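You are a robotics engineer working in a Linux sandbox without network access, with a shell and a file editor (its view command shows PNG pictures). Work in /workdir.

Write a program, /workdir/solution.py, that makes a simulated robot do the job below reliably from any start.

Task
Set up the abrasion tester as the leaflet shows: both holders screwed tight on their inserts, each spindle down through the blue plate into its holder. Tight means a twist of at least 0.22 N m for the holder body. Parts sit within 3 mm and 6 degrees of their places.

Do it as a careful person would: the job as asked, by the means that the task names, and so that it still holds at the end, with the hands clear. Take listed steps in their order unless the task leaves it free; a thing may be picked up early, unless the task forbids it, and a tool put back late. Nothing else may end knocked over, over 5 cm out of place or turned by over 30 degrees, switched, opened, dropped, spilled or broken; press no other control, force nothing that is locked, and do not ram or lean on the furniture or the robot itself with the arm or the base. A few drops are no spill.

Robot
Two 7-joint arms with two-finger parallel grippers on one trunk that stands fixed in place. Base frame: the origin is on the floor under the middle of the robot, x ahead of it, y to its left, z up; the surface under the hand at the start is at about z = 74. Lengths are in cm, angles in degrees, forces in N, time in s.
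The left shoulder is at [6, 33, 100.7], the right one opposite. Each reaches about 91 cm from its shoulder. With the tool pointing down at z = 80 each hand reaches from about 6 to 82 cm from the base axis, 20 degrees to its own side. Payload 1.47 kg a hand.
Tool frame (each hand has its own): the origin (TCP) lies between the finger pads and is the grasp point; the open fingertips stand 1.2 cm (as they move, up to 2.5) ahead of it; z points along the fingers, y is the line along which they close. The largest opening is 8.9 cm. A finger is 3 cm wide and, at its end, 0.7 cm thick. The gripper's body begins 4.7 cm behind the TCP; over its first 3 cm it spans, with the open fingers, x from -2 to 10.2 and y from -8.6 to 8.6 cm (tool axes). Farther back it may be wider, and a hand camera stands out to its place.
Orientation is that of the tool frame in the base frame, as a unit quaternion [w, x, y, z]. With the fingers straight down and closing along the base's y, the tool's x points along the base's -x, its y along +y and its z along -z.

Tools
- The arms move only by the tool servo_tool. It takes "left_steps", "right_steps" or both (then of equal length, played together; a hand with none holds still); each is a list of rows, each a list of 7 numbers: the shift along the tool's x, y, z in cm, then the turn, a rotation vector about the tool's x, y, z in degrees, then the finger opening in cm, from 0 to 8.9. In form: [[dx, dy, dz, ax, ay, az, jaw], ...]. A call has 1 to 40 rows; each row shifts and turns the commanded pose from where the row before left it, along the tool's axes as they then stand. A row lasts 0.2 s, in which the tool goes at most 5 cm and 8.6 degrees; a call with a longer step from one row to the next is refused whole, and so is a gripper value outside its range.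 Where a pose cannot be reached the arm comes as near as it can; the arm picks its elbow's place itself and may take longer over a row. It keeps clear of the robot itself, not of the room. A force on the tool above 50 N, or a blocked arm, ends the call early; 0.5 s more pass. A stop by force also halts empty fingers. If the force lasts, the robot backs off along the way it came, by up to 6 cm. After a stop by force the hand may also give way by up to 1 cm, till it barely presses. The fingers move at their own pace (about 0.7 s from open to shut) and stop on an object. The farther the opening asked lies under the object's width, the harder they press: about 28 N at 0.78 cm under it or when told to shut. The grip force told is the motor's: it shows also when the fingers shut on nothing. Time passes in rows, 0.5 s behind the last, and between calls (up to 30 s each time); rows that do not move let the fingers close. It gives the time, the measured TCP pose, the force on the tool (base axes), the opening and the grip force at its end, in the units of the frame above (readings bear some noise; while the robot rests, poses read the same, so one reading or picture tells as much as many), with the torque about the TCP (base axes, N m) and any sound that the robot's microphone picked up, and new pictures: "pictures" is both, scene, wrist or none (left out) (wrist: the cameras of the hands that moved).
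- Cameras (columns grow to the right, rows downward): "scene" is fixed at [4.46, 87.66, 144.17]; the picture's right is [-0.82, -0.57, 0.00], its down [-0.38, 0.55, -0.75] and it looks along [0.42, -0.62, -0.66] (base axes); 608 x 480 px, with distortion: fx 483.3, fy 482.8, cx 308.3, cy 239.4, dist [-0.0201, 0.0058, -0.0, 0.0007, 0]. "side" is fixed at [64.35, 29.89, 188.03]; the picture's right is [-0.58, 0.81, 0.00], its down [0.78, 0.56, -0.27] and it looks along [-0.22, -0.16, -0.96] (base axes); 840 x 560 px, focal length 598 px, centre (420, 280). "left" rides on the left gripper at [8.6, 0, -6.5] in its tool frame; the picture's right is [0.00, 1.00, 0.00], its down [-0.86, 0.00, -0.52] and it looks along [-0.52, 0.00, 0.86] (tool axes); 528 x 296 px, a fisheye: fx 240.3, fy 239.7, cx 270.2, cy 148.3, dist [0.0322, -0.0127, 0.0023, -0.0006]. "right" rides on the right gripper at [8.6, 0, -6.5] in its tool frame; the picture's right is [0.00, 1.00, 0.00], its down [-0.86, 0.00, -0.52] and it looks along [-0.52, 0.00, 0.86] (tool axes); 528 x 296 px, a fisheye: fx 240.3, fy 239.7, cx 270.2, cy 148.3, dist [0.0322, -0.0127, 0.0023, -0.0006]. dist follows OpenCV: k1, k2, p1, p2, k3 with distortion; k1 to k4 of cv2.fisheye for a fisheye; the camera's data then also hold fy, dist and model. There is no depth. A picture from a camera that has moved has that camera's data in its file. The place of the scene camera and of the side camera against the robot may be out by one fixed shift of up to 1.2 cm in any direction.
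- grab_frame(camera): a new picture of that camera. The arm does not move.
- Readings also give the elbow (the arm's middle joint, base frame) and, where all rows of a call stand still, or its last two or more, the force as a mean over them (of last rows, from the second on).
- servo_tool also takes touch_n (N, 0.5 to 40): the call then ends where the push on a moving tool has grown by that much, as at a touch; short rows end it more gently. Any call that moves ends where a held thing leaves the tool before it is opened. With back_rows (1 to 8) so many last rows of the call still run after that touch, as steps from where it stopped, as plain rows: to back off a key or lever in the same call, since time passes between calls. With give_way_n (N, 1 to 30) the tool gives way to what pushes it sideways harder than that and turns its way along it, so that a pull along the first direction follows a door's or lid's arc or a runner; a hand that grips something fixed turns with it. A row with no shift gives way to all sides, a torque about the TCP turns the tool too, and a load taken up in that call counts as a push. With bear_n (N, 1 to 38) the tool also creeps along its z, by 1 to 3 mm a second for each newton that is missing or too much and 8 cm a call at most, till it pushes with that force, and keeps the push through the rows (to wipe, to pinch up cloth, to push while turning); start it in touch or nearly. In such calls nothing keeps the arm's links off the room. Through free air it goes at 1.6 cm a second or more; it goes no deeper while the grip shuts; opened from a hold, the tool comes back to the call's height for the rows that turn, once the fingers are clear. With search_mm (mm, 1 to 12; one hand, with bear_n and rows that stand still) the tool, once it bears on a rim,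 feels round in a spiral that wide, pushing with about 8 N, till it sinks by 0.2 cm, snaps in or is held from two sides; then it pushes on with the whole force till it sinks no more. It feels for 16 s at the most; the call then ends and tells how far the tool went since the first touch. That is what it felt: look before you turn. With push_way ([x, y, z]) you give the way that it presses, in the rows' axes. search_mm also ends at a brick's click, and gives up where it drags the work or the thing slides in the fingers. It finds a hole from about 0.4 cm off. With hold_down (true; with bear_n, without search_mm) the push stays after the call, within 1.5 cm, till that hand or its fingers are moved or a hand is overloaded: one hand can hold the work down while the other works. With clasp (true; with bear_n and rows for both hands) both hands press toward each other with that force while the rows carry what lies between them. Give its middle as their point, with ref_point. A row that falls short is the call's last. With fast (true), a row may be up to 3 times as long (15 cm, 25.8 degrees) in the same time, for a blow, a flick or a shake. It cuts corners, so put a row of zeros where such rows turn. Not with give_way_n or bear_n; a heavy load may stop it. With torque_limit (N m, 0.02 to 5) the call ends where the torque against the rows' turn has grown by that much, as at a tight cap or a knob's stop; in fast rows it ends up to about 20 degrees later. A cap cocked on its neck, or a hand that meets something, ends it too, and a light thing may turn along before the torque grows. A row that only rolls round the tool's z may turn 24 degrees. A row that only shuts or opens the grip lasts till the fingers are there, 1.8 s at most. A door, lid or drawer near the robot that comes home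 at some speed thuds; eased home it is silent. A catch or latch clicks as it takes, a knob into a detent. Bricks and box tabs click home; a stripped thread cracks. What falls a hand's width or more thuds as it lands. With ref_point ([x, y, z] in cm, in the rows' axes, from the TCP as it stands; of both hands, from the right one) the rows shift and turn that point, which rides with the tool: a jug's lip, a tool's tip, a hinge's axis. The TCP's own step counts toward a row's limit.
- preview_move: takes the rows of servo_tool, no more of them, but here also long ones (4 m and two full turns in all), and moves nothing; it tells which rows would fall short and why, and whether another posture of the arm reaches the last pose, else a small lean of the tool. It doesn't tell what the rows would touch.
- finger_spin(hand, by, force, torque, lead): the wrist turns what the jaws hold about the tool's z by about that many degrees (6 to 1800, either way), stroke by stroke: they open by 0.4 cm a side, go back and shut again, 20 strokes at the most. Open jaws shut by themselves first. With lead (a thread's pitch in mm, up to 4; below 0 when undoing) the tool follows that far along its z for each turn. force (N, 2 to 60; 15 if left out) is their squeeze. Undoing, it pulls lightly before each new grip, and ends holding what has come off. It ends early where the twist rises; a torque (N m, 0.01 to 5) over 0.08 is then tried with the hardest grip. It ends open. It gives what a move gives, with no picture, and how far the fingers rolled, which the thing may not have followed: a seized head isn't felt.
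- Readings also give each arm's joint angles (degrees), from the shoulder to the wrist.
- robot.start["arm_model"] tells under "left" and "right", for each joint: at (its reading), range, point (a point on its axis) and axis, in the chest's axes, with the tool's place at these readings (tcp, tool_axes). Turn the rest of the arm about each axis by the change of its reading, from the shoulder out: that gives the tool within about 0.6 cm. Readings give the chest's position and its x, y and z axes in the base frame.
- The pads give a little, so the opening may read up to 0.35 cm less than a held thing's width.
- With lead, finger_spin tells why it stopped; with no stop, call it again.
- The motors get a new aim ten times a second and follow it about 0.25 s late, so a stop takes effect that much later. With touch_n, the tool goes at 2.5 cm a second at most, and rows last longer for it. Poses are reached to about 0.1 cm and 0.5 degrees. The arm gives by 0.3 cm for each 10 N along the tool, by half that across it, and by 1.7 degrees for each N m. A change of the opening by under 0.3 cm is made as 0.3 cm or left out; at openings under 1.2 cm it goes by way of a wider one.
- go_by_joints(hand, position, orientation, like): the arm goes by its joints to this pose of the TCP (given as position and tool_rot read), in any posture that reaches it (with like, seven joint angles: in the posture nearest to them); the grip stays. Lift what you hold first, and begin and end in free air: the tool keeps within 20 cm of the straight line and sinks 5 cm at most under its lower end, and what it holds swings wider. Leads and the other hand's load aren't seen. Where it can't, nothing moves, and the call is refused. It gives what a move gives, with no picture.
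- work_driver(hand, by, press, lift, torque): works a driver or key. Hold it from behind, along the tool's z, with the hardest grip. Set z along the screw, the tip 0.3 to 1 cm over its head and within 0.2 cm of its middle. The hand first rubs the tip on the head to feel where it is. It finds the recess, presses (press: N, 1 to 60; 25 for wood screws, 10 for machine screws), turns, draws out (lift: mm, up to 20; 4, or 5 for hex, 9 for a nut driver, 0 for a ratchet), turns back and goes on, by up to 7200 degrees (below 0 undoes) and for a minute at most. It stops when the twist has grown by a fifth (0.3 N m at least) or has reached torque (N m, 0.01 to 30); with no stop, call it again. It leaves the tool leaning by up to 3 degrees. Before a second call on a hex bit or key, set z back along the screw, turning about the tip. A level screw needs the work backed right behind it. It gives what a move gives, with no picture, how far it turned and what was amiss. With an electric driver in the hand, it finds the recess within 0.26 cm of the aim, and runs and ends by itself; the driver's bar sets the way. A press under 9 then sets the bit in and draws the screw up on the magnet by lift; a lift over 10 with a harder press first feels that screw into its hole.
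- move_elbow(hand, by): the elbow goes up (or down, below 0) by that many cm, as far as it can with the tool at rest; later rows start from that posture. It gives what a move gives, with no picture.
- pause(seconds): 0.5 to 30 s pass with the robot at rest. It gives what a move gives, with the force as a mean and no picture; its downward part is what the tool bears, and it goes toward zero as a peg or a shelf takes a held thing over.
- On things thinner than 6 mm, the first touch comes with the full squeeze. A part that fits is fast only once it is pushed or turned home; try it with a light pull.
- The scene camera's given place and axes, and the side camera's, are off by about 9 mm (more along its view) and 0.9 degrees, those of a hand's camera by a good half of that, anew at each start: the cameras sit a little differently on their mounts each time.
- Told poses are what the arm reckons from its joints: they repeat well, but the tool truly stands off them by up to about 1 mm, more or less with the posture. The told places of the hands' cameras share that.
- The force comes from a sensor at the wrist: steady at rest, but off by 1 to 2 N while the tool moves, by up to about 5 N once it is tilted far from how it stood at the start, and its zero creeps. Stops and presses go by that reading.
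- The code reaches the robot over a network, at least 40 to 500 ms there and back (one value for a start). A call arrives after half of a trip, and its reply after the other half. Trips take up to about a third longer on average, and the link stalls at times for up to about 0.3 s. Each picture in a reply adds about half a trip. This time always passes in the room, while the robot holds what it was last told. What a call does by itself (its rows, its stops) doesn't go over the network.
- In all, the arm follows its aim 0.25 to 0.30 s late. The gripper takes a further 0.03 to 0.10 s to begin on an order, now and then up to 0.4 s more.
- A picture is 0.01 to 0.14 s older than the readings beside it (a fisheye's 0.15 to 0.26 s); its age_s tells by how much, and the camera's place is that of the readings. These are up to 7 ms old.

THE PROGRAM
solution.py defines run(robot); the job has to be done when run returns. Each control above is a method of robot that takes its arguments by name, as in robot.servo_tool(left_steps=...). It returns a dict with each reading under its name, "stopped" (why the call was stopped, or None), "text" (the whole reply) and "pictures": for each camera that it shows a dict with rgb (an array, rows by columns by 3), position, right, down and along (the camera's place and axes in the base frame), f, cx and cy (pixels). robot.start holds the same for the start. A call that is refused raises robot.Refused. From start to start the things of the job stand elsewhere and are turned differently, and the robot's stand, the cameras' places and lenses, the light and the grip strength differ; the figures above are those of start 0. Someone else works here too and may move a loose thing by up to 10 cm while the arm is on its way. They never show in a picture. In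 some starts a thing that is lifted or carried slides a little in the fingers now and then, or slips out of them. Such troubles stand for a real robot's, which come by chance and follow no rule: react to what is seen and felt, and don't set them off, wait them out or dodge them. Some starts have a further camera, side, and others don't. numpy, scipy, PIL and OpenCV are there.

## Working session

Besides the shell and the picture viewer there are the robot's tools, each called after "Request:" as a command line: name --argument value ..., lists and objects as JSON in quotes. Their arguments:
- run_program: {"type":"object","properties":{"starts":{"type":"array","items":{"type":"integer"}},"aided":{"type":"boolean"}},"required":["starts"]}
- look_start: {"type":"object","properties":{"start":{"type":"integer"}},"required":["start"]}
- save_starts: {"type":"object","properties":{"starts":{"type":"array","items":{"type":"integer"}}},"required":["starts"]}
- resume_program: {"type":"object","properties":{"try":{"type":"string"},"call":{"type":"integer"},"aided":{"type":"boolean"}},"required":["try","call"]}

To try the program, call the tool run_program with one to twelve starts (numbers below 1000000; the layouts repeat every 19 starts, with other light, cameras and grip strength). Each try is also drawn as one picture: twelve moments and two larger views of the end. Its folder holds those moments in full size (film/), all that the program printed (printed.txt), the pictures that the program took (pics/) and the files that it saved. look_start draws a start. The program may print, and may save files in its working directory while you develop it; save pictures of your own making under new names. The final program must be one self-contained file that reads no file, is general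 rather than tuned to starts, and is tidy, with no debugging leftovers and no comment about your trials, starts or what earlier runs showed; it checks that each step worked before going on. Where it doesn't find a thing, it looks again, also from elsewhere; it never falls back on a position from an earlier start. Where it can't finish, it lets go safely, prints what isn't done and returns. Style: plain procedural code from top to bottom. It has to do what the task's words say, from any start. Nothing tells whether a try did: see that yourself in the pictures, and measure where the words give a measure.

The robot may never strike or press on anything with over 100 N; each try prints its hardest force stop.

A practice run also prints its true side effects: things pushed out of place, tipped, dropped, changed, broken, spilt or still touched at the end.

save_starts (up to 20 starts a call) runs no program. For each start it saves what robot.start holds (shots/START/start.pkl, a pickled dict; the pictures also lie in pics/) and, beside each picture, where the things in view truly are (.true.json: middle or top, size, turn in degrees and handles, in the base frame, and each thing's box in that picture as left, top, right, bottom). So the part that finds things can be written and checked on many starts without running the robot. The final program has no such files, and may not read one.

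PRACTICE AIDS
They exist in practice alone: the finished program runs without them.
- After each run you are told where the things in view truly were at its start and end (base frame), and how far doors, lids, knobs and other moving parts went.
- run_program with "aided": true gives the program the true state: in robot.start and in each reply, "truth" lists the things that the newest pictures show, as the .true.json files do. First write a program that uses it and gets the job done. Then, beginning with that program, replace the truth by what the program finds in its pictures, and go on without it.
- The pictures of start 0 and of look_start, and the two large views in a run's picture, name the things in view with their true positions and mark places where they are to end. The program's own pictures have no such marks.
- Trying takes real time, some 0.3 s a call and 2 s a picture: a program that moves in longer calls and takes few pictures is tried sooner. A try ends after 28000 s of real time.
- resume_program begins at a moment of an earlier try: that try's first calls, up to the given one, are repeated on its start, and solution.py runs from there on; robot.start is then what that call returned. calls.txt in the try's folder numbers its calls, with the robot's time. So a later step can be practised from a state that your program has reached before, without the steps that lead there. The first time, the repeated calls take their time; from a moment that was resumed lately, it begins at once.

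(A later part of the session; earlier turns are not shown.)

```bash
cd /workdir && cat vision.py
```

```text
# ---------------------------------------------------------------- cameras

def camera_of(view, correction=None):
    """Place and axes of a hand camera, corrected for how it sits on its mount."""
    correction = state["correction"][view["hand"]] if correction is None else correction
    axes = np.array([view["right"], view["down"], view["along"]])
    return view["position"] + correction[:3] @ axes, Rotation.from_rotvec(correction[3:], degrees=True).as_matrix() @ axes


def project(view, points, correction=None):
    place, axes = camera_of(view, correction)
    x, y, z = np.moveaxis((points - place) @ axes.T, -1, 0)
    aside = np.hypot(x, y) + 1e-9
    angle = np.minimum(np.arctan2(aside, z), 1.5)
    scale = angle * np.polyval([*view["dist"][::-1], 1], angle ** 2) / aside
    return np.stack([view["cx"] + view["f"] * scale * x, view["cy"] + view["fy"] * scale * y], -1)


def sample(image, pixels):
    flat = pixels.reshape(-1, 2).astype(np.float32)
    rows = np.pad(flat, ((0, -len(flat) % 512), (0, 0))).reshape(-1, 512, 2)
    values = cv2.remap(image, rows, None, cv2.INTER_LINEAR).reshape(-1, *image.shape[2:])
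    return values[:len(flat)].reshape(pixels.shape[:-1] + image.shape[2:])


def look(hand):
    view = {key: np.array(value) if isinstance(value, list) else value
            for key, value in state["robot"].grab_frame(camera=hand)["pictures"][hand].items()}
    view.update(hand=hand, tool=tool_pose(hand), gap=float(reading(hand, "finger_gap")))
    view["clear"] = clear_pixels(view)
    if hand in state["bench tint"]:
        view["colours"] = colours(view)
    return view


def clear_pixels(view):
    """1 where the picture shows the room, 0 on the fingers and outside the lens's circle."""
    height, width = view["rgb"].shape[:2]
    clear = np.zeros((height, width), np.float32)
    cv2.circle(clear, (round(view["cx"]), round(view["cy"])), round(1.03 * view["f"]), 1, -1)
    position, rotation = view["tool"]
    for side in (1, -1):
        sections = project(view, rotation.apply(finger_points(view["gap"], side)) + position).reshape(-1, 15, 2)
        for pair in zip(sections, sections[1:]):
            cv2.fillConvexPoly(clear, cv2.convexHull(np.vstack(pair).round().astype(np.int32)), 0)
    margin = 7 if state["correction"][view["hand"]].any() else 41
    return cv2.erode(clear, np.ones((margin, margin)))


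def masked(view, bodies, margin):
    """The view without the pixels that these convex bodies cover."""
    clear = view["clear"].copy()
    for points in bodies:
        shape = cv2.convexHull(project(view, points.reshape(-1, 3)).round().astype(np.int32))
        cv2.polylines(cv2.fillConvexPoly(clear, shape, 0), [shape], True, 0, margin)
    return dict(view, clear=clear)


def behind(view, thing):
    """The view without the pixels that this standing round part covers."""
    part = PARTS[thing["kind"]]
    rims = np.stack([circle(part["radius"] + 0.15, z)[:, 0] for z in (0, part["height"])], 1) + thing["at"]
    return masked(view, np.hstack([rims, np.roll(rims, 1, 0)]) if thing["kind"] == "ring" else [rims], 5)


def ramp(value, zero, one):
    return np.clip((value - zero) / (one - zero), 0, 1)


def tints(view):
    """Red and blue against green, and brightness, as logarithms."""
    red, green, blue = cv2.split(np.log(cv2.GaussianBlur(view["rgb"].astype(np.float32), (0, 0), 0.7) + 8))
    return np.dstack([red - green, blue - green, green])


def bench_tint(views):
    pixels = np.vstack([tints(view).reshape(-1, 3) for view in views])
    pixels = pixels[(pixels[:, 1] < 0.25) & (pixels[:, 2] > 4.2)]
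    return np.median(pixels[pixels[:, 0] < np.percentile(pixels[:, 0], 20) + 0.1], axis=0)


def colours(view):
    """How much each pixel is of each colour, judged against the bench's teal in the same camera."""
    warm, blue, light = cv2.split(tints(view) - state["bench tint"][view["hand"]])
    teal = ramp(np.hypot(warm, blue), 0.24, 0.08)
    grey = ramp(warm, 0.08, 0.24) * ramp(warm, 0.7, 0.55) * ramp(abs(blue), 0.42, 0.3)
    dark = grey * ramp(light, -0.3, -0.55)
    shiny = (1 - teal) * ramp(light, -0.55, -0.3)
    detail = abs(cv2.GaussianBlur(light, (0, 0), 0.7) - cv2.GaussianBlur(light, (0, 0), 2.5))
    maps = dict(teal=teal, other=1 - teal, grey=grey, dark=dark, shiny=shiny, dull=1 - shiny,
                white=grey * ramp(light, -0.3, 0), cloth=grey * ramp(blue, -0.12, -0.2),
                red=ramp(warm, 0.6, 0.95) * ramp(blue, -0.45, -0.25), brass=ramp(blue, -0.25, -0.5),
                blue=ramp(blue, 0.2, 0.4) * ramp(warm, 0.3, 0.15),
                busy=ramp(cv2.GaussianBlur(detail, (0, 0), 1.5), 0.012, 0.05))
    maps["foam"] = maps["white"] * (1 - maps["cloth"])
    maps["steel"] = (np.prod([1 - maps[name] for name in ("teal", "cloth", "red", "brass", "blue")], axis=0)
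                     * np.maximum(maps["busy"], 1 - maps["white"]))
    maps["plain"], maps["calm"] = 1 - maps["steel"], 1 - maps["busy"]
    return {name: (255 * share).astype(np.uint8) for name, share in maps.items()}


# ---------------------------------------------------------------- finding things by their colours

def patch(colour, height, outer, inner=0.0, x=0.0, y=0.0, half_x=0.0, half_y=0.0):
    """A level area of one colour: all points between two distances from a rectangle."""
    return colour, height, outer, inner, x, y, half_x, half_y


LOOKS = {
    "base": [patch("white", 3.4, 0.1, half_x=15, half_y=8.5), patch("teal", 0, 3.5, 1.5, half_x=15.8, half_y=9.3)]
    + [patch("cloth", 4.8, 4.5, x=x, y=y) for x, y in DISCS] + [patch("red", 9.0, 1.5, x=x, y=y) for x, y in CRANKS],
    "leaflet": [patch("white", 1.5, 0.1, x=1.8, half_x=1.2, half_y=20.5), patch("teal", 0, 0.1, x=-1.5, half_x=1.2, half_y=21)]
    + [patch("white", 1.5, 1, x=1.8, y=y) for y in (-20, 20)] + [patch("teal", 0, 1, x=1, y=y) for y in (-22.3, 22.3)],
    "stand": [patch("dark", 0.6, 0.1, half_x=10.8, half_y=2.4), patch("teal", 0, 1.5, 0.4, half_x=11.2, half_y=2.8)]
    + [patch("busy", 9, 0.8, x=x) for x in SOCKETS],
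    "plate": [patch("blue", 0.4, 0.1, y=0.8, half_x=9.8, half_y=5.4), patch("teal", 0, 0.5, y=7.6, half_x=12)]
    + [patch("brass", 2.2, 1.1, x=x, y=-2.9) for x in (-7.8, 7.8)] + [patch("blue", 0.4, 1.3, x=x, y=5) for x in (-11.3, 11.3)],
    "ring": [patch("other", 1.2, 6.0, 5.3), patch("teal", 0, 4.4), patch("teal", 0, 7.5, 6.8)],
    "weight": [patch("red", 2.7, 2.4, 1.9), patch("red", 2.7, 1.9, 0.8), patch("teal", 0, 4.6, 3.8)],
    "cup": [patch("red", 0.5, 1.5), patch("grey", 1.4, 2.4, 2.1)],
    "body": [patch("brass", 1.2, 2.1, 1.2), patch("brass", 3.0, 1.0), patch("teal", 0, 4, 3.2)],
    "insert": [patch("white", 0.4, 1.8), patch("teal", 0, 3.0, 2.3)],
    "ball": [patch("shiny", 1.2, 0.5), patch("shiny", 1.2, 0.8), patch("teal", 0, 6, 3)]
    + [patch("dull", 1.2, 0.4, x=x, y=y) for x in (-1.15, 1.15) for y in (-1.15, 1.15)],
}


def seen_from_above(views, ground, height, names):
    """Maps of these colours at one height; steep and near views count most."""
    totals, weights = dict.fromkeys(names, 0), 1e-4
    points = ground + [0, 0, height]
    for view in views:
        pixels = project(view, points)
        away = camera_of(view)[0] - points
        distance = np.sqrt(np.einsum("...i,...i", away, away))
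        weight = sample(view["clear"], pixels) * np.maximum(away[..., 2] / distance, 0) ** 5 * (30 / distance) ** 2
        totals = {name: total + weight * sample(view["colours"][name], pixels) for name, total in totals.items()}
        weights = weights + weight
    return {name: (total / weights / 255).astype(np.float32) for name, total in totals.items()}


def match(views, looks, centre, half_size, step, yaws=(0,)):
    """How well each place around the centre has these looks, and at which yaw."""
    margin = max(outer + np.hypot(abs(x) + hx, abs(y) + hy) for _, _, outer, _, x, y, hx, hy in looks)
    border, *halves = [round(half / step) for half in (margin, *np.add(half_size, margin))]
    ground = grid(*[step * np.arange(-n, n + 1) for n in halves], [0]).reshape(2 * halves[0] + 1, -1, 3) + centre
    window = grid(*[step * np.arange(-border, border + 1)] * 2, [0])
    maps = {height: seen_from_above(views, ground, height, {look[0] for look in looks if look[1] == height})
            for height in {look[1] for look in looks}}
    scores = np.ones((len(yaws), *ground.shape[:2]), np.float32)
    for score, yaw in zip(scores, yaws):
        own = about_z(-yaw).apply(window)[:, :2]
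        for colour, height, outer, inner, x, y, half_x, half_y in looks:
            distance = np.linalg.norm(np.maximum(abs(own - [x, y]) - [half_x, half_y], 0), axis=1)
            kernel = ramp(distance - outer, step / 2, -step / 2) * (ramp(distance - inner, -step / 2, step / 2) if inner else 1)
            kernel = (kernel / kernel.sum()).reshape(2 * border + 1, -1)
            score *= np.maximum(cv2.filter2D(maps[height][colour], -1, kernel), 0.01) ** (1 / len(looks))
    inside = (slice(border, -border),) * 2
    return ground[inside].reshape(-1, 3), scores.max(0)[inside].ravel(), np.array(yaws, float)[scores.argmax(0)[inside]].ravel()


def find_on_bench(views, kind, count, known, least=0.7, centre=BENCH_MIDDLE, half_size=BENCH_HALF_SIZE):
    """The best places for that kind of thing that lie clear of the things already known."""
    step, yaws = (0.6, np.arange(0, 360, 3)) if kind in ("base", "leaflet", "stand", "plate") else (0.25, [0])
    places, scores, yaws = match(views, LOOKS[kind], [*centre, BENCH], half_size, step, yaws)
    taken = [b for thing in known for b in blocks_of(thing)[thing["kind"] == "stand":]]
    found = []
    while len(found) < count and scores.max() > least:
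        best = scores.argmax()
        thing = dict(kind=kind, at=places[best].copy(), yaw=yaws[best], score=scores[best])
        scores[np.linalg.norm(places - places[best], axis=1) < 1.6 * PARTS.get(kind, PARTS["ring"])["radius"]] = 0
        if not taken or clearances(places[best][None], np.array(taken)).min() > 0.6:
            found.append(thing)
    for thing, stand in itertools.product(found, [t for t in known if t["kind"] == "stand"]):
        if clearances(thing["at"][None], np.array(blocks_of(stand))).min() <= 0:
            thing["at"][2] += STAND_TOP
    return found


# ---------------------------------------------------------------- measuring things by their edges

# The round parts as stacks of cylinders (radius, bottom, top), the rims of their bores (radius,
# height), and the height below which a part that stands in its place is hidden.
DRUMS = {
    "ring": [(5.98, 0.1, 1.42)],
    "cup": [(2.37, 0.13, 1.4)],
    "insert": [(1.88, 0.05, 0.55), (0.61, 0.55, 1.82)],
    "body": [(1.94, 0.12, 0.7), (2.14, 0.7, 1.91), (1.09, 1.91, 3.3)],
    "ball": [(0.95, 0.0, 1.9)],
    "spindle": [(0.38, 0.05, 5.28), (0.98, 5.28, 6.2), (0.38, 6.2, 9.55)],
    "weight": [(2.49, 0.12, 2.72)],
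}
BORES = {"ring": [(5.28, 1.37), (5.28, 0.05)], "cup": [(2.0, 1.31), (1.42, 0)],
         "body": [(0.57, 3.13), (0.65, 0.1)], "weight": [(0.44, 2.62), (0.44, 0.1)]}
HIDDEN_BELOW = dict(ring=1.0, insert=0.5, spindle=5.2)
PLATE_OUTLINE = [(12.8, 6.6), (12.8, 3.6), (10, -5), (1.8, -6.6), (-1.8, -6.6), (-10, -5), (-12.8, 3.6), (-12.8, 6.6)]


def circle(radius, height, x=0.0, y=0.0, middle=0.0, span=360.0):
    """Points along an arc, each with a second point a little farther on."""
    count = int(np.clip(radius * 20, 12, 72) * span / 360) + 1
    angles = np.radians(middle + span * ((np.arange(count) + 0.5) / count - 0.5))[:, None] + [0, 0.01]
    return np.stack([x + radius * np.cos(angles), y + radius * np.sin(angles), np.full_like(angles, height)], -1)


def line(start, end, count):
    steps = (np.arange(count)[:, None, None] + [[0.5], [0.51]]) / count
    return np.array(start) + steps * np.subtract(end, start)


def outline(corners, height):
    return np.vstack([line([*a, height], [*b, height], int(np.linalg.norm(np.subtract(a, b))) + 2)
                      for a, b in zip(corners, corners[1:] + corners[:1])])


def drum(eye, radius, bottom, top, x=0.0, y=0.0):
    """The outline of an upright cylinder: the far half of its top and the near half of its bottom."""
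    toward = np.degrees(np.arctan2(eye[1] - y, eye[0] - x))
    return np.vstack([circle(radius, top, x, y, toward + 180, 170), circle(radius, bottom, x, y, toward, 170)])


def slot(x, y, way):
    along, across = about_z(way).apply([[1.12, 0, 0], [0, 0.615, 0]])
    middle = np.array([x, y, 0.44])
    return np.vstack([line(middle - along + side * across, middle + along + side * across, 5) for side in (1, -1)]
                     + [circle(0.615, 0.44, *(middle + side * along)[:2], way + 90 - 90 * side, 180) for side in (1, -1)])


def hull(kind):
    """Points on the outside of a part, in its own frame."""
    if kind == "plate":
        return np.vstack([outline(PLATE_OUTLINE, 0)[:, 0], grid(np.linspace(-9, 9, 9), np.linspace(-4, 4, 5), [0])])
    return np.vstack([circle(radius, height)[::2, 0] for radius, bottom, top in DRUMS[kind] for height in (bottom, top)])


def round_edges(kind, eye):
    """The rims and flanks of a round part that the part itself does not hide."""
    toward, away = np.degrees(np.arctan2(eye[1], eye[0])), np.hypot(*eye[:2]) + 1e-6
    pieces = [circle(radius, height) for radius, height in BORES.get(kind, []) if (eye[2] > height) == (height > 0.5)]
    for radius, bottom, top in DRUMS[kind]:
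        half = np.degrees(np.arccos(min(radius / away, 1)))
        for height, faced in ((top, eye[2] > top), (bottom, eye[2] < bottom)):
            joined = any(wider > radius and low - 0.01 < height < high + 0.01 for wider, low, high in DRUMS[kind])
            if not joined and (faced or half > 40):
                pieces.append(circle(radius, height, middle=toward, span=360 if faced else 2 * half - 10))
        length = (top - bottom) * away / np.linalg.norm(eye)
        for side in (-half, half) if length > 0.35 else ():
            x, y, _ = about_z(toward + side).apply([radius, 0, 0])
            pieces.append(line([x, y, bottom], [x, y, top], int(3 * length) + 1))
    edges = np.vstack(pieces)
    rays = edges[:, :1] + np.linspace(0.01, 0.4, 60)[:, None] * (eye - edges[:, :1])
    hidden = [((np.hypot(rays[..., 0], rays[..., 1]) < radius - 0.04) & (rays[..., 2] > bottom) & (rays[..., 2] < top)).any(1)
              for radius, bottom, top in DRUMS[kind]]
    return edges[~np.any(hidden, axis=0)]


def edges_of(kind, eye):
    """The edges that a thing shows to an eye, both in the thing's own frame."""
    if kind == "base":
        sides = [line([-14, y, 3.17], [14, y, 3.17], 24) for y in (-9.3, 9.3) if eye[1] / y < 0.8]
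        ends = [line([x, -8, 3.17], [x, 8, 3.17], 14) for x in (-15.8, 15.8) if eye[0] / x < 0.9]
        return np.vstack(sides + ends + [circle(4.95, 4.8, x, y) for x, y in DISCS]
                         + [drum(eye, 1.27, 7.3, 8.4, x, y) for x, y in BALL_CUPS]
                         + [drum(eye, 1.47, 8.3, 9.15, x, y) for x, y in CRANKS]
< truncated lines 267-270 >
...            + [circle(1.18, 2.57, x, -2.9) for x in (-7.8, 7.8)])
    if kind == "stand":
        return outline([(11.2, 2.8), (11.2, -2.8), (-11.2, -2.8), (-11.2, 2.8)], STAND_TOP)
    if kind == "ball":
        # What stands out on the polished ball is the mirrored horizon.
        middle = np.array([0, 0, 0.95])
        normals = circle(2, 0) / 2 + (eye - middle) / np.linalg.norm(eye - middle)
        return middle + 0.95 * normals / np.linalg.norm(normals, axis=-1, keepdims=True)
    return round_edges(kind, eye)


def edges_in(view, thing):
    edges = edges_of(thing["kind"], orientation(thing).inv().apply(camera_of(view)[0] - thing["at"]))
    return edges[edges[:, 0, 2] > HIDDEN_BELOW.get(thing["kind"], -1)] if slant(thing) < 1 else edges


def pixels_and_normals(view, edges, correction=None):
    pixels = project(view, edges, correction)
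    along = pixels[..., 1, :] - pixels[..., 0, :]
    along /= np.linalg.norm(along, axis=-1, keepdims=True) + 1e-9
    return pixels[..., 0, :], along[..., ::-1] * [-1, 1]


def nearest_edges(view, edges, reach, correction):
    """For each point of the model, the strongest step in colour across it within reach (pixels)."""
    pixels, normals = pixels_and_normals(view, edges, correction)
    across = np.arange(-reach - 2, reach + 2.01, 0.25)
    lanes = pixels[:, None] + across[:, None] * normals[:, None]
    profile = sum(sample(view["rgb"].astype(np.float32), lanes + k * normals[:, None, ::-1] * [1, -1]) for k in (-1, 0, 1)) / 3
    steps = 4 * np.linalg.norm(gaussian_filter1d(profile, 2.5, axis=1, order=1), axis=2)
    peaks = steps * (steps >= np.maximum(np.roll(steps, 1, 1), np.roll(steps, -1, 1)))
    best = 8 + np.argmax((peaks * np.exp(-0.5 * (across / reach) ** 2))[:, 8:-8], axis=1)
    before, peak, after = (steps[np.arange(len(best)), best + k] for k in (-1, 0, 1))
    found = (peaks[np.arange(len(best)), best] > 4) & (sample(view["clear"], pixels) > 0.9)
    offsets = across[best] + 0.125 * (before - after) / np.minimum(before - 2 * peak + after, -1e-6)
    return pixels + offsets[:, None] * normals, normals, found


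def fit_edges(views, model, start, spread, reaches):
    """Adjusts the values until model(values, view), edges and a camera correction, lies on the pictures' edges.

    Returns the values and the share of the visible edge points that lie within a pixel of an edge."""
    values = np.array(start, float)
    for reach in reaches:
        targets = [nearest_edges(view, edges, reach, correction) for view in views for edges, correction in [model(values, view)]]

        def misses(trial):
            return np.concatenate([np.sum((project(view, edges[:, 0], correction) - pixels) * normals, axis=1)[found]
                                   for view, (pixels, normals, found) in zip(views, targets)
                                   for edges, correction in [model(trial, view)]] + [0.3 * (trial - start) / spread])

        result = least_squares(misses, values, loss="cauchy", f_scale=max(0.5, reach / 4), max_nfev=12)
        values = result.x
    visible = sum(np.sum(sample(view["clear"], project(view, edges[:, 0], correction)) > 0.9)
                  for view in views for edges, correction in [model(values, view)])
    return values, np.sum(abs(result.fun[:-len(values)]) < 1) / max(visible, 20)


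def edge_strength(views, edges, blur=0.9):
    """How clearly the pictures show these edges (0 to 1); each has its own, for any number of trial poses."""
    total, count = 0, 3 * len(views)
    for view, seen in zip(views, edges):
        smooth = cv2.GaussianBlur(view["rgb"].astype(np.float32), (0, 0), blur)
        pixels, normals = pixels_and_normals(view, seen)
        steps = np.linalg.norm(sample(smooth, pixels + blur * normals) - sample(smooth, pixels - blur * normals), axis=-1)
        clear = sample(view["clear"], pixels)
        total, count = total + np.sum(clear * steps / (steps + 25), -1), count + clear.sum(-1)
    return total / count


def middle(kind):
    """The point of a thing's own frame about which its trial poses are turned."""
    return np.array([0, 0, dict(spindle=5.75, plate=0.3).get(kind, PARTS[kind]["height"] / 2 if kind in PARTS else 0)])


def posed(kind, centre, rotation):
    x, y, _ = rotation.apply([1, 0, 0])
    yaw = np.degrees(np.arctan2(y, x))
    return dict(kind=kind, at=centre - rotation.apply(middle(kind)), yaw=yaw, tilt=rotation * about_z(-yaw))


def freedoms(kind, standing=True):
    """Which of x, y, z, tilt x, tilt y and yaw have to be measured."""
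    return [0, 1] + [2, 3, 4] * (not standing) + [5] * (kind == "plate")


def measure(views, thing, free, span=0.6):
    """Fits the free values of the thing's pose to the pictures; returns the thing as it is seen, with the share of its edges found."""
    kind = thing["kind"]
    shapes = {id(view): edges_in(view, thing) - middle(kind) for view in views}

    def pose(values):
        change = np.zeros(6)
        change[free] = values
        return placed_at(thing, middle(kind)) + change[:3], Rotation.from_rotvec(change[3:], degrees=True) * orientation(thing)

    def model(values, view):
        centre, rotation = pose(values)
        return shapes[id(view)] @ rotation.as_matrix().T + centre, None

    steps = np.arange(-round(span / 0.05), round(span / 0.05) + 1) * 0.05
    shifts = grid(*[steps if axis in free and (axis < 2 or len(free) == 1) else [0] for axis in range(3)])
    strength = edge_strength(views, [model(0, view)[0] + shifts[:, None, None] for view in views])
    start = np.r_[shifts[np.argmax(strength - 0.05 * np.linalg.norm(shifts, axis=1))], 0, 0, 0][free]
    spread = np.array([0.3, 0.3, 0.3, 3, 3, 3])[free]
    values, share = fit_edges(views, model, start, spread, (8, 5, 3, 2) if kind == "plate" and span else (3, 2))
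    return dict(posed(kind, *pose(values)), share=share)


def calibrate(views, base):
    """Finds the base's exact place together with how each camera sits on its mount."""
    shapes = {id(view): edges_in(view, base) for view in views}

    def model(values, view):
        edges = shapes[id(view)] @ about_z(values[2]).as_matrix().T + [*values[:2], BENCH]
        return edges, values[3:9] if view["hand"] == "left" else values[9:]

    start = np.r_[base["at"][:2], base["yaw"], state["correction"]["left"], state["correction"]["right"]]
    values, share = fit_edges(views, model, start, 1.0, (16, 12, 8, 5, 4, 3))
    base.update(at=np.r_[values[:2], BENCH], yaw=values[2])
    state["correction"] = dict(left=values[3:9], right=values[9:])
    return share


# ---------------------------------------------------------------- finding a part however it lies

def band(colour, radius, *heights, facing=0):
    """Points of one colour around a part's axis; facing tells if they show only from above (1) or below (-1)."""
    around = np.arange(16) * 2.4
    return colour, np.c_[radius * np.cos(around), radius * np.sin(around), np.linspace(heights[0], heights[-1], 16)], facing


SKINS = {
    "ring": [band("steel", 5.6, 0.4, 1.1), band("steel", -5.6, 0.4, 1.1)],
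    "cup": [band("steel", 2.2, 0.7), band("plain", 3.2, 0.7), band("red", 1.0, 0.6, facing=1), band("red", 0.9, 0, facing=-1)],
    "insert": [band("foam", 1.3, 0.55, facing=1), band("foam", 0.3, 1.2, facing=1), band("brass", 1.3, 0, facing=-1)],
    "body": [band("brass", 1.7, 0.3, 1.7), band("brass", 0.7, 2.2, 3)],
    "ball": [band("steel", 0.5, 0.95), band("busy", 0.5, 0.95), band("shiny", 0.4, 0.95), band("calm", 2.0, 0.95)],
    "plate": [("blue", grid(np.linspace(-9.5, 9.5, 4), (-4.5, -2, 2, 6), [0.3]), 0)],
    "spindle": [band("steel", 0, 6.7, 9.3), band("dark", 0.6, 5.75), band("plain", 1.4, -1, 10.6), band("steel", 0, 0.3, 4.8)],
    "weight": [band("red", 2.0, 0.4, 2.3)],
}
SURROUNDS = ("plain", "calm")


def in_poses(points, centres, turns):
    return points @ turns.transpose(0, 2, 1) + centres[:, None]


def skin_match(views, kind, centres, turns):
    """How well the pictures have the part's colours, for each trial pose (0 to 1)."""
    logarithms, weights = 0, 1e-3
    for colour, points, facing in SKINS[kind]:
        points = in_poses(points - middle(kind), centres, turns)
        total, count = 0, 1e-3
        for view in views:
            toward = camera_of(view)[0] - centres
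            shows = ramp(facing * np.sum(turns[:, :, 2] * toward, 1) / np.linalg.norm(toward, axis=1), 0.2, 0.5) if facing else 1
            pixels = project(view, points)
            clear = sample(view["clear"], pixels)
            total = total + shows * np.mean(clear * sample(view["colours"][colour], pixels), 1) / 255
            count = count + shows * clear.mean(1)
        weight = np.minimum(count, 1) if facing else 1
        logarithms = logarithms + weight * np.log(total / np.maximum(count, 0.01 if facing else len(views) / 2) + 0.05)
        weights = weights + weight
    return np.exp(logarithms / weights)


def edge_match(views, kind, centres, turns, blur):
    """How well the pictures have the part's edges, for each trial pose (0 to 1)."""
    slopes = np.radians(np.arange(-90, 91, 10))
    table = [edges_of(kind, middle(kind) + 25 * np.array([np.cos(slope), 0, np.sin(slope)])) - middle(kind) for slope in slopes]
    table = np.array([edges[np.linspace(0, len(edges) - 1, 56).astype(int)] for edges in table])
    trials = []
    for view in views:
        x, y, z = np.einsum("nji,nj->in", turns, camera_of(view)[0] - centres)
        rows = np.round(np.degrees(np.arctan2(z, np.hypot(x, y))) / 10).astype(int) + 9
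        facing = turns if kind == "plate" else turns @ Rotation.from_euler("z", np.arctan2(y, x)[:, None]).as_matrix()
        trials.append(in_poses(table[rows].reshape(len(centres), -1, 3), centres, facing).reshape(len(centres), -1, 2, 3))
    return edge_strength(views, trials, blur)


def height_map(thing, centre):
    """The height of what lies around the centre, in cells of 0.25 cm; once as it is, once without its margins."""
    cells = np.arange(-30, 30.1, 0.25)
    blocks = obstacles(without=thing)
    inside = distances_in_plan(grid(cells, cells, [0]) + centre, blocks) <= 0
    heights = np.max(np.where(inside, blocks[:, 2], BENCH), axis=1).reshape(len(cells), -1).astype(np.float32)
    return dict(corner=centre[:2] - 30, outer=heights, inner=cv2.erode(heights, np.ones((7, 7))))


def height_under(ground, points, which="outer"):
    return sample(ground[which], ((points[..., :2] - ground["corner"])[..., ::-1] * 4).round())


def first_guesses(views, thing, centre, ground, random):
    """Trial poses near the centre: standing on whatever is there, and lying any way where the colours are right."""
    kind, count = thing["kind"], 30000
    floor = grid(*[np.arange(-13, 13.1, 0.33)] * 2, [0]) + centre
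    floor = np.unique(np.vstack([np.c_[floor[:, :2], height_under(ground, floor, which)] for which in ("outer", "inner")]), axis=0)
    standing = floor + middle(kind), Rotation.concatenate([about_z(thing["yaw"])] * len(floor))
    if kind == "ball":
        return standing
    if kind in ("ring", "plate"):
        rotations = Rotation.from_rotvec(random.normal(0, [12, 12, 15], (count, 3)), degrees=True) * about_z(thing["yaw"])
        centres = centre + random.normal(0, 5, (count, 3))
        points = in_poses(hull(kind)[::2] - middle(kind), centres, rotations.as_matrix())
        centres[:, 2] += np.max(height_under(ground, points) - points[..., 2], axis=1) + random.normal(0, 0.5, count)
    else:
        cloud, weights = np.vstack([floor + [0, 0, up] for up in np.arange(0.9, 7, 0.6)]), 1
        for view in views:
            own = [colour for colour, _, _ in SKINS[kind] if colour not in SURROUNDS] if kind != "spindle" else ["dark"]
            colour = cv2.GaussianBlur(np.max([view["colours"][name] for name in own], axis=0), (0, 0), 2) / 255
            likely = (colour * np.sqrt(cv2.GaussianBlur(view["colours"]["busy"], (0, 0), 6) / 255) - 0.25) * view["clear"]
            weights = weights * (sample(likely, project(view, cloud)) + 0.27) ** (6 / len(views))
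        centres = cloud[random.choice(len(cloud), count, p=weights / weights.sum())] + random.uniform(-0.2, 0.2, (count, 3))
        rotations = Rotation.random(count, random)
    return np.vstack([standing[0], centres]), Rotation.concatenate([standing[1], rotations])


def best_distinct(centres, rotations, values, count):
    order = np.argsort(-values)
    cells = np.c_[centres / 1.5, rotations.as_matrix()[:, :, 2] * 1.5].round()[order]
    return order[np.sort(np.unique(cells, axis=0, return_index=True)[1])][:count]


def likely_poses(views, thing, centre):
    """The few poses near the centre that fit the pictures best, found by trying, keeping and varying."""
    kind, random, ground = thing["kind"], np.random.default_rng(0), height_map(thing, centre)
    inside = np.vstack([points for colour, points, _ in SKINS[kind] if colour not in SURROUNDS]) - middle(kind)
    size = max(np.linalg.norm(inside, axis=1).max(), 1.5)
    twins = [placed_at(other, middle(kind)) for other in things_of(kind) if other is not thing]

    def merits(centres, rotations, blur=None):
        turns = rotations.as_matrix()
        points = in_poses(inside, centres, turns)
        free = np.mean(points[..., 2] > height_under(ground, points, "inner") - 0.2, axis=1)
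        for twin in twins:
            free *= np.linalg.norm(centres - twin, axis=1) > 1.5
        edges = edge_match(views, kind, centres, turns, blur) if blur else 1
        return skin_match(views, kind, centres, turns) * edges * free ** 2 * (1 + 0.08 * (turns[:, 2, 2] > 0.9999))

    centres, rotations = first_guesses(views, thing, centre, ground, random)
    kept = np.argsort(-merits(centres, rotations))[:9000]
    centres, rotations = centres[kept], rotations[kept]
    values = merits(centres, rotations, 2.5)
    for count, spread, blur in ((200, 0.6, 2.5), (120, 0.4, 2.5), (60, 0.3, 2), (40, 0.25, 1.5), (30, 0.15, 1.5),
                                (20, 0.12, 1.2), (12, 0.08, 1), (8, 0.05, 1)):
        kept = np.repeat(best_distinct(centres, rotations, values, count), 2400 // count)
        changes = random.normal(0, spread, (len(kept), 6))
        changes[::2400 // count] = 0
        changes[::3, 3:] = 0
        changes[:, 2:] *= kind != "ball"
        centres, rotations = centres[kept] + changes[:, :3], Rotation.from_rotvec(changes[:, 3:] / size) * rotations[kept]
        values = merits(centres, rotations, blur)
    return [posed(kind, centres[k], rotations[k]) for k in best_distinct(centres, rotations, values, 5)]


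def evidence(views, seen):
    """How sure it is that a measured part is really there (0 to 1)."""
    kind = seen["kind"]
    skin = skin_match(views, kind, placed_at(seen, middle(kind))[None], orientation(seen).as_matrix()[None])[0]
    edges = edge_strength(views, [edges_in(view, seen) @ orientation(seen).as_matrix().T + seen["at"] for view in views], 1.0)
    return (skin * edges * seen["share"]) ** (1 / 3)
```

```bash
cd /workdir && cat survey.py; cat aided.py; cat drill.py
```

```text
# ---------------------------------------------------------------- surveying the bench

def camera_over(hand, point, yaw, lean, distance):
    """The TCP's place when the camera looks at the point from that far."""
    picture = state["robot"].start["pictures"][hand]
    w, x, y, z = state["robot"].start[hand + "_tool_rot"]
    into_tool = Rotation.from_quat([x, y, z, w]).inv()
    seen = np.array(picture["position"]) + distance * np.array(picture["along"]) - state["robot"].start[hand + "_position"]
    return point - attitude(yaw, lean).apply(into_tool.apply(seen))


def view_of(hand, point, turn, lean, distance):
    """A picture of that point, from as near to the wanted pose as the arm comes."""
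    yaw = bearing(hand, point) + turn
    position = camera_over(hand, point, yaw, lean, distance)
    position[2] = max(position[2], BENCH + 16)
    outward = about_z(bearing(hand, point)).apply([1, 0, 0])
    while stretch(hand, position, attitude(yaw, lean)) > 61:
        position -= outward
    while stretch(hand, position, attitude(yaw, lean)) < 22:
        position += outward
    position[2] = max(position[2], clear_height(hand, position, attitude(yaw, lean)))
    try:
        travel(hand, position, yaw, lean)
    except Trouble:
        play(hand, still(2))
    return look(hand)


def sweep(shift=0.0):
    """Pictures of the whole bench from straight above."""
    views = []
    for hand, spots in (("right", [(40, -28), (72, -28), (70, 2), (40, 2)]), ("left", [(40, 28), (72, 28), (70, 60), (40, 60)])):
        take_turn(hand)
        state["jaw"][hand] = 8.9
        for x, y in spots:
            point = np.array([x - shift, y + shift, BENCH])
            views.append(view_of(hand, point, -bearing(hand, point), 31, 40))
        if hand not in state["bench tint"]:
            state["bench tint"][hand] = bench_tint(views[-4:])
    for view in views:
        view["colours"] = colours(view)
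    return views


def views_of_base(hand, base):
    take_turn(hand)
    poses = (0, 31, 24), (0, 0, 24), (75, 10, 24), (140, 0, 30), (140, -12, 25), (-75, 10, 24), (-140, 0, 24)
    return [view_of(hand, placed_at(base, [0, 0, 6]), *pose) for pose in poses]


def take_stock(views):
    """Lists all that stands on the bench; returns the kinds of which something is missing."""
    known, missing = things_of("base"), []
    for kind, count in COUNTS.items():
        found = find_on_bench(views, kind, count, known)
        known += found
        missing += [kind] * (count - len(found))
    state["things"] = known
    return missing


def survey():
    """Finds the base, calibrates both hand cameras on it, and finds everything else."""
    views = []
    for shift in SWEEP_SHIFTS:
        views += sweep(shift)
        state["things"] = find_on_bench(views, "base", 1, [], 0.45)
        if state["things"]:
            base = state["things"][0]
            for kind in ("leaflet", "stand"):
                state["things"] += find_on_bench(views, kind, 1, state["things"])
            if calibrate(views + views_of_base("left", base) + views_of_base("right", base), base) > 0.6:
                break
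    else:
        raise GiveUp("the tester's base was not found")
    for view in views:
        view["clear"] = clear_pixels(view)
    for shift in SWEEP_SHIFTS[1:]:
        if not take_stock(views):
            break
        views += sweep(shift)
    else:
        take_stock(views)
    state["first views"] = views
    state["first places"] = [thing["at"].copy() for thing in state["things"] if thing["kind"] in PARTS]
    state["things"] += [dict(kind="spindle", at=placed_at(stand, [x, 0, STAND_TOP]), yaw=0.0)
                        for stand in things_of("stand") for x in SOCKETS]


# ---------------------------------------------------------------- finding a lost part

def hands_by_ease(point):
    return sorted(HANDS, key=lambda hand: abs(np.linalg.norm((point - shoulder(hand))[:2]) - 48))


def search_near(thing, point, goals):
    """Looks at a place from four sides; returns the best sighting of the part there."""
    kind, hand = thing["kind"], hands_by_ease(point)[0]
    take_turn(hand)
    state["jaw"][hand] = 8.9
    point, blocks = np.r_[point[:2], BENCH], obstacles(without=thing)
    top = np.max(blocks[:, 2], where=distances_in_plan(point[None], blocks)[0] < 2, initial=BENCH)
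    target = np.r_[point[:2], min(top, BENCH + 8)]
    views = [view_of(hand, target, turn, lean, 28) for turn, lean in ((100, 0), (0, 15), (-80, 0), (-150, 0))]
    standing = [dict(goal, kind=kind) for goal in goals]
    if kind == "plate":
        standing += find_on_bench(views, kind, 1, [], centre=point[:2], half_size=(14, 14))
    sightings = [measure(views, guess, freedoms(kind), 0.5) for guess in standing]
    sightings += [measure(views, guess, freedoms(kind, standing=kind == "ball"), 0) for guess in likely_poses(views, thing, point)]
    return surest([dict(seen, evidence=evidence(views, seen)) for seen in sightings])


def surest(sightings):
    return max(sightings, key=lambda seen: seen["evidence"])


def corners_of(block):
    x, y, top, yaw, half_x, half_y, radius = block
    rim = np.vstack([circle(radius, 0, *corner)[:, 0] for corner in itertools.product((-half_x, half_x), (-half_y, half_y))])
    return np.vstack([about_z(yaw).apply(rim) + [x, y, z] for z in (BENCH, top)])


def stray_places(views, thing):
    """Places where the bench was bare at first and something unknown lies now."""
    bodies = [corners_of(block) for block in obstacles(without=thing)[:-len(HANDS)]]
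    area = [*BENCH_MIDDLE, BENCH], BENCH_HALF_SIZE, 0.4
    places, scores, _ = match([masked(view, bodies, 1) for view in views], [patch("other", 1.0, 0.8), patch("teal", 0, 6, 3)], *area)
    scores = scores ** 2 * np.maximum(match(state["first views"], [patch("teal", 1.0, 0.8)], *area)[1], 0.4)
    found = []
    while len(found) < 4 and scores.max() > 0.2:
        found.append(places[scores.argmax()])
        scores[np.linalg.norm(places - found[-1], axis=1) < 9] = 0
    return found


def places_to_search(thing, sightings):
    """Where the part was last, the best sighting so far, whatever is new on the bench, and the base."""
    yield thing["at"]
    if sightings[0]["evidence"] > 0.55:
        yield sightings[0]["at"]
    for shift in SWEEP_SHIFTS:
        yield from stray_places(sweep(shift), thing)
        yield from placed_at(things_of("base")[0], [[8, shift, 0], [-8, shift, 0]])


def at_rest(thing, seen, goals):
    """Tidies a sighting: rings and weights stand on either end, and what all but stands does so on what is under it."""
    kind, centre = seen["kind"], placed_at(seen, middle(seen["kind"]))
    if kind in ("ring", "weight") and slant(seen) > 90:
        seen = posed(kind, centre, orientation(seen) * attitude(0))
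    if slant(seen) < 5:
        seen, blocks = posed(kind, centre, about_z(seen["yaw"])), obstacles(without=thing)
        levels = np.r_[BENCH, blocks[distances_in_plan(centre[None], blocks)[0] < PARTS[kind]["radius"], 2],
                       [goal["at"][2] for goal in goals if np.linalg.norm((goal["at"] - centre)[:2]) < 1]]
        level = levels[np.argmin(abs(levels - seen["at"][2]))]
        if abs(level - seen["at"][2]) < 0.35:
            seen["at"][2] = level
    return {key: seen[key] for key in ("at", "yaw", "tilt")}


def find_again(thing, goals):
    """Looks for a part until it is seen for sure; the longer that takes, the less sureness is asked."""
    sightings = []
    for point in places_to_search(thing, sightings):
        sightings.append(search_near(thing, point, goals))
        if surest(sightings)["evidence"] > max(0.7 - 0.02 * len(sightings), 0.58):
            thing.update(at_rest(thing, surest(sightings), goals))
            return
    raise GiveUp(f"one {thing['kind']} is nowhere to be seen")


import pickle, sys
LOG = {}
NAMES = {'clamp ring': 'ring', 'specimen cup': 'cup', 'pressing insert': 'insert', 'holder body': 'body', 'steel ball': 'ball',
         'guide plate': 'plate', 'spindle': 'spindle', 'loading weight': 'weight', 'abrasion tester base': 'base', 'spindle stand': 'stand', 'leaflet': 'leaflet'}
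np.set_printoptions(precision=2, suppress=True, linewidth=200, legacy='1.25')
def note(*a):
    if 'out' not in LOG: LOG['out'] = open('out.txt', 'w', buffering=1)
    print('%d %.0f' % (LOG.get('n', 0), state['reply']['time']), *a, file=LOG['out'])
def caller(k=2): return sys._getframe(k).f_code.co_name
def detail(name, a, r):
    if 'log' not in LOG: LOG['log'] = open('log.txt', 'w', buffering=1)
    h = a.get('hand') or ('left' if 'left_steps' in a else 'right')
    rows = np.array(a.get(h + '_steps') or [[0] * 7])
    f = sys._getframe(2); names = []
    while f and len(names) < 5: names.append(f.f_code.co_name); f = f.f_back
    print(LOG['n'], '%.0f' % r['time'], h[0], '<'.join(n for n in names if n not in ('play', 'g', 'follow')), len(rows), rows[:, :6].sum(0), 'jaw %.1f' % rows[-1, 6], '->', reading(h, 'position'), np.round(yaw_and_lean(h), 1),
          'F', reading(h, 'wrist_force').round(1), 'T', reading(h, 'torque'), 'gap', reading(h, 'finger_gap'), reading(h, 'joint angles').round().astype(int), (r['stopped'] or '')[:70], file=LOG['log'])
_command = command
def command(name, **a):
    t = state['reply']['time']; j = {h: reading(h, 'joint angles').round() for h in HANDS}
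    LOG['n'] = LOG.get('n', 0) + 1
    r = _command(name, **a)
    detail(name, a, r)
    odd = [l for l in r['text'].split('\n') if 'out of reach' in l or 'sound' in l or 'heard' in l]
    if odd or (r['stopped'] and 'touch_n' not in a and 'torque_limit' not in a): note('ODD', name, r['stopped'], odd)
    if name != 'servo_tool': note(name, a['hand'], j[a['hand']], reading(a['hand'], 'joint angles').round(), '%.1fs' % (r['time'] - t))
    return r
_look = look
class Grab:
    def __init__(self, robot): self.robot = robot
    def __getattr__(self, k): return getattr(self.robot, k)
    def grab_frame(self, camera):
        LOG['n'] = LOG.get('n', 0) + 1
        LOG['r'] = self.robot.grab_frame(camera=camera); return LOG['r']
def look(hand):
    if not isinstance(state['robot'], Grab): state['robot'] = Grab(state['robot'])
    view = _look(hand); r = LOG['r']
    if 'f' not in LOG: LOG['f'] = open('views.pkl', 'wb')
    p = dict(r['pictures'][hand]); p['png'] = cv2.imencode('.png', p.pop('rgb'))[1]
    pos, rot = tool_pose(hand)
    pickle.dump(dict(tag=caller(), hand=hand, pic=p, truth=r.get('truth'), pos=pos, quat=rot.as_quat(), gap=view['gap'], time=state['reply']['time'], joints=reading(hand, 'joint angles'), call=LOG['n'], state=snapshot()), LOG['f']); LOG['f'].flush()
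    T = view['truth'] = r.get('truth') or []
    old = LOG.get('T')
    if old and [t['name'] for t in old] == [t['name'] for t in T]:
        for a, b in zip(old, T):
            if np.linalg.norm(np.subtract(a['centre'], b['centre'])) > .18 and (NAMES[a['name']] != LOG.get('kind') or caller() in ('view_of',)): note('MOVED', a['name'], a['centre'], b['centre'], b['tilt'])
    LOG['T'] = T
    return view
def snapshot(): return {k: v for k, v in state.items() if k not in ('robot', 'reply', 'first views')}
def error_of(view, m):
    c = [t for t in view.get('truth') or [] if NAMES[t['name']] == m['kind']]
    if not c: return ''
    mid = placed_at(m, [0, 0, PARTS[m['kind']]['height'] / 2 if m['kind'] in PARTS else 5.4])
    t = min(c, key=lambda t: np.linalg.norm(t['centre'] - mid))
    return 'err %s tilt %.0f/%s' % (mid - t['centre'], slant(m), t['tilt'])
_measure = measure
def measure(views, thing, free, span=0.6):
    m = _measure(views, thing, free, span)
    LOG['view'] = views[-1]
    if len(views) == 1: note('  see', caller(), thing['kind'], m['at'] - thing['at'], 'sh %.2f' % m['share'], 'ev %.2f' % evidence(views, m) if caller() == 'see_closely' else '', error_of(views[0], m))
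    return m
def noisy(cls):
    def init(self, *a): Exception.__init__(self, *a); note(type(self).__name__.upper(), *a)
    cls.__init__ = init
noisy(Trouble); noisy(GiveUp)
def logged(name, after=None, before=None):
    f = globals()[name]
    def g(*a, **k):
        if before: before(*a, **k)
        r = f(*a, **k)
        if after: after(r, *a, **k)
        return r
    globals()[name] = g
def plan_note(thing, goal, g):
    LOG['kind'] = thing['kind']
    note('plan', thing['kind'], thing['at'].round(1), 'slant %.0f' % slant(thing), goal['at'].round(1) if goal else 'ASIDE %s lean %.0f' % (g['leave_position'].round(1), g['leave_lean']), g['hand'],
         'lean %.0f/%.0f' % (g['take_lean'], g['lean']), 'pad', g['pad'], 'yaws %.0f %.0f cost %.1f' % (g['take_yaw'], g['leave_yaw'], g['cost']))
logged('serve', before=plan_note)
logged('calibrate', lambda r, *a: note('calibrated %.2f' % r, state['correction']))
logged('take_stock', lambda r, *a: note('missing', r))
logged('find_again', lambda r, t, g: note('found', t['kind'], t['at'], 'slant %.0f' % slant(t)))
logged('search_near', lambda r, t, p, g: note(' search', p[:2].round(1), r['at'], 'ev %.2f' % r['evidence'], error_of(LOG['view'], r)))
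logged('stray_places', lambda r, *a: note(' strays', [p[:2].round(1).tolist() for p in r]))
logged('lower_into_place', lambda r, h, p, *a: note('  lowered', r, reading(h, 'position') - p, reading(h, 'wrist_force'), reading(h, 'finger_gap')))
logged('tighten', lambda r, h, n: note('  tight', r, LOG.get('pz', 0) - n[2]))
logged('push', lambda r, h, *a: LOG.update(pz=reading(h, 'position')[2]))
logged('aim', lambda r, t, g: note('  aim slide %.2f' % r, [(x['centre'], x['tilt']) for x in LOG['T'] if NAMES[x['name']] == 'ring'] if t['kind'] == 'ring' else ''))


import random
_play = play
def play(hand, rows, **options):
    thing = state['held'][hand]
    if thing and LOG.get('drop') is not None and sys._getframe(2).f_code.co_name == 'travel':
        k = min(int(LOG.pop('drop') * len(rows)), len(rows) - 1)
        if k > 36: _play(hand, rows[:k - 10]); rows = rows[k - 10:]; k = 10
        jaw = state['jaw'][hand]; state['jaw'][hand] = thing['grip']['width'] + 2.5
        rows = [[*map(float, r), jaw if i < k else state['jaw'][hand]] for i, r in enumerate((rows + still(3))[:k + 2])]
        command('servo_tool', **{hand + '_steps': rows})
        note('DROPPED', thing['kind'], 'row', k, reading(hand, 'position'))
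        return None
    return _play(hand, rows, **options)

def drop_views(hand, point):
    for turn in (0, 100, -100, -150 if hand == 'left' else 150):
        view = view_of(hand, point, turn, 0 if turn else 15, 28)
    return view

def drop_one(kind, where, tilt=0):
    step = [s for s in STEPS if s[0] == kind][0]
    base = things_of('base')[0]
    spot = random.choice(step[2] if step[1] == 'base' else DISCS)
    goal = dict(at=np.r_[placed_at(base, [*spot, 0])[:2], BENCH + step[3]], yaw=base['yaw'], entry=BENCH + step[4], ledge=BENCH + step[5])
    T = LOG['T']
    listed = lambda t: min(np.linalg.norm(x['centre'][:2] - t['at'][:2]) for x in T if NAMES[x['name']] == kind) < 2
    loose = [t for t in things_of(kind) if not t.get('set') and not t.get('gone') and (kind != 'body' or listed(t))]
    if not loose: return
    grip, thing = min([(best_grip(t, goal), t) for t in loose], key=lambda p: p[0]['cost'])
    if np.isinf(grip['cost']): return
    hand = grip['hand']; LOG['kind'] = kind
    before = look(hand)['truth']
    try:
        pick(thing, grip)
        if tilt:
            rise(hand, 4); move(hand, reading(hand, 'position'), yaw_and_lean(hand)[0], tilt)
            set_jaw(hand, 8); move(hand, reading(hand, 'position') + [0, 0, 2])
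        else:
            LOG['drop'] = where
            place(thing, goal, grip['leave_yaw'])
    except Trouble as e:
        if 'slipped' not in str(e):
            LOG.pop('drop', None); back_off(hand); return
    LOG.pop('drop', None)
    state['jaw'][hand] = 8.9; rise(hand, 4)
    start = thing['at'].copy(); state['things'] = [t for t in state['things'] if t is not thing]
    note('SAMPLE', kind, start)
    state['sample'] = (kind, start, before, LOG['n'])
    after = drop_views(hand, start)['truth']
    olds = [x['centre'] for x in before if NAMES[x['name']] == kind]
    now = [x for x in after if NAMES[x['name']] == kind]
    if not now: state['sample'] = None; return
    t = max(now, key=lambda x: min([np.linalg.norm(np.subtract(x['centre'], o)) for o in olds] or [0]))
    note('LANDED', kind, t['centre'], 'tilt', t['tilt'], 'dist %.1f' % np.linalg.norm(t['centre'][:2] - start[:2]))
    c = np.array(t['centre'])
    if c[2] > 70:
        if np.linalg.norm(c[:2] - start[:2]) > 8:
            h = min(HANDS, key=lambda h: abs(np.linalg.norm((c - shoulder(h))[:2]) - 45)); take_turn(h); state['jaw'][h] = 8.9
            drop_views(h, np.r_[c[:2], BENCH])
        thing.update(at=c - [0, 0, PARTS[kind]['height'] / 2], yaw=t['yaw'], gone=True)
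        if kind == 'spindle' and t['tilt'] > 20: thing.update(kind='ring', at=c - [0, 0, 0.2])
        state['things'].append(thing)
    state['sample'] = None

def run(robot):
    cv2.setNumThreads(1)
    state.update(robot=robot, reply=robot.start, things=[], misses=[], held=dict.fromkeys(HANDS),
                 jaw=dict.fromkeys(HANDS, 8.9), correction={hand: np.zeros(6) for hand in HANDS})
    state["bench tint"] = {}
    seed = int(abs(robot.start['left_position'][0] * 1000 + robot.start['right_position'][1] * 100 + robot.start['pictures']['scene']['rgb'].sum())); random.seed(seed)
    survey()
    U = lambda: random.uniform(0.45, 1.0)
    def step(kind):
        try: do_step(*[s for s in STEPS if s[0] == kind][0])
        except (GiveUp, Trouble): pass
    kind = seed % 3; note('TYPE', kind)
    if kind == 0: plan = ['ring', 'cup', 'ring', 'insert', 'body', 'ball', 'cup', 'spindle', 'weight', 'plate']
    if kind == 1: step('ring'); plan = ['cup', 'insert', 'body', 'ball', 'insert', 'ball', 'cup', 'spindle', 'plate']
    if kind == 2: step('ball'); step('plate'); plan = ['spindle', 'weight', 'spindle', 'weight', 'cup*', 'insert*', 'body*']
    for k in plan:
        try: drop_one(k.strip('*'), U(), 58 if '*' in k else 0)
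        except (GiveUp, Trouble):
            for h in HANDS:
                if state['held'][h]: let_go(h)
```

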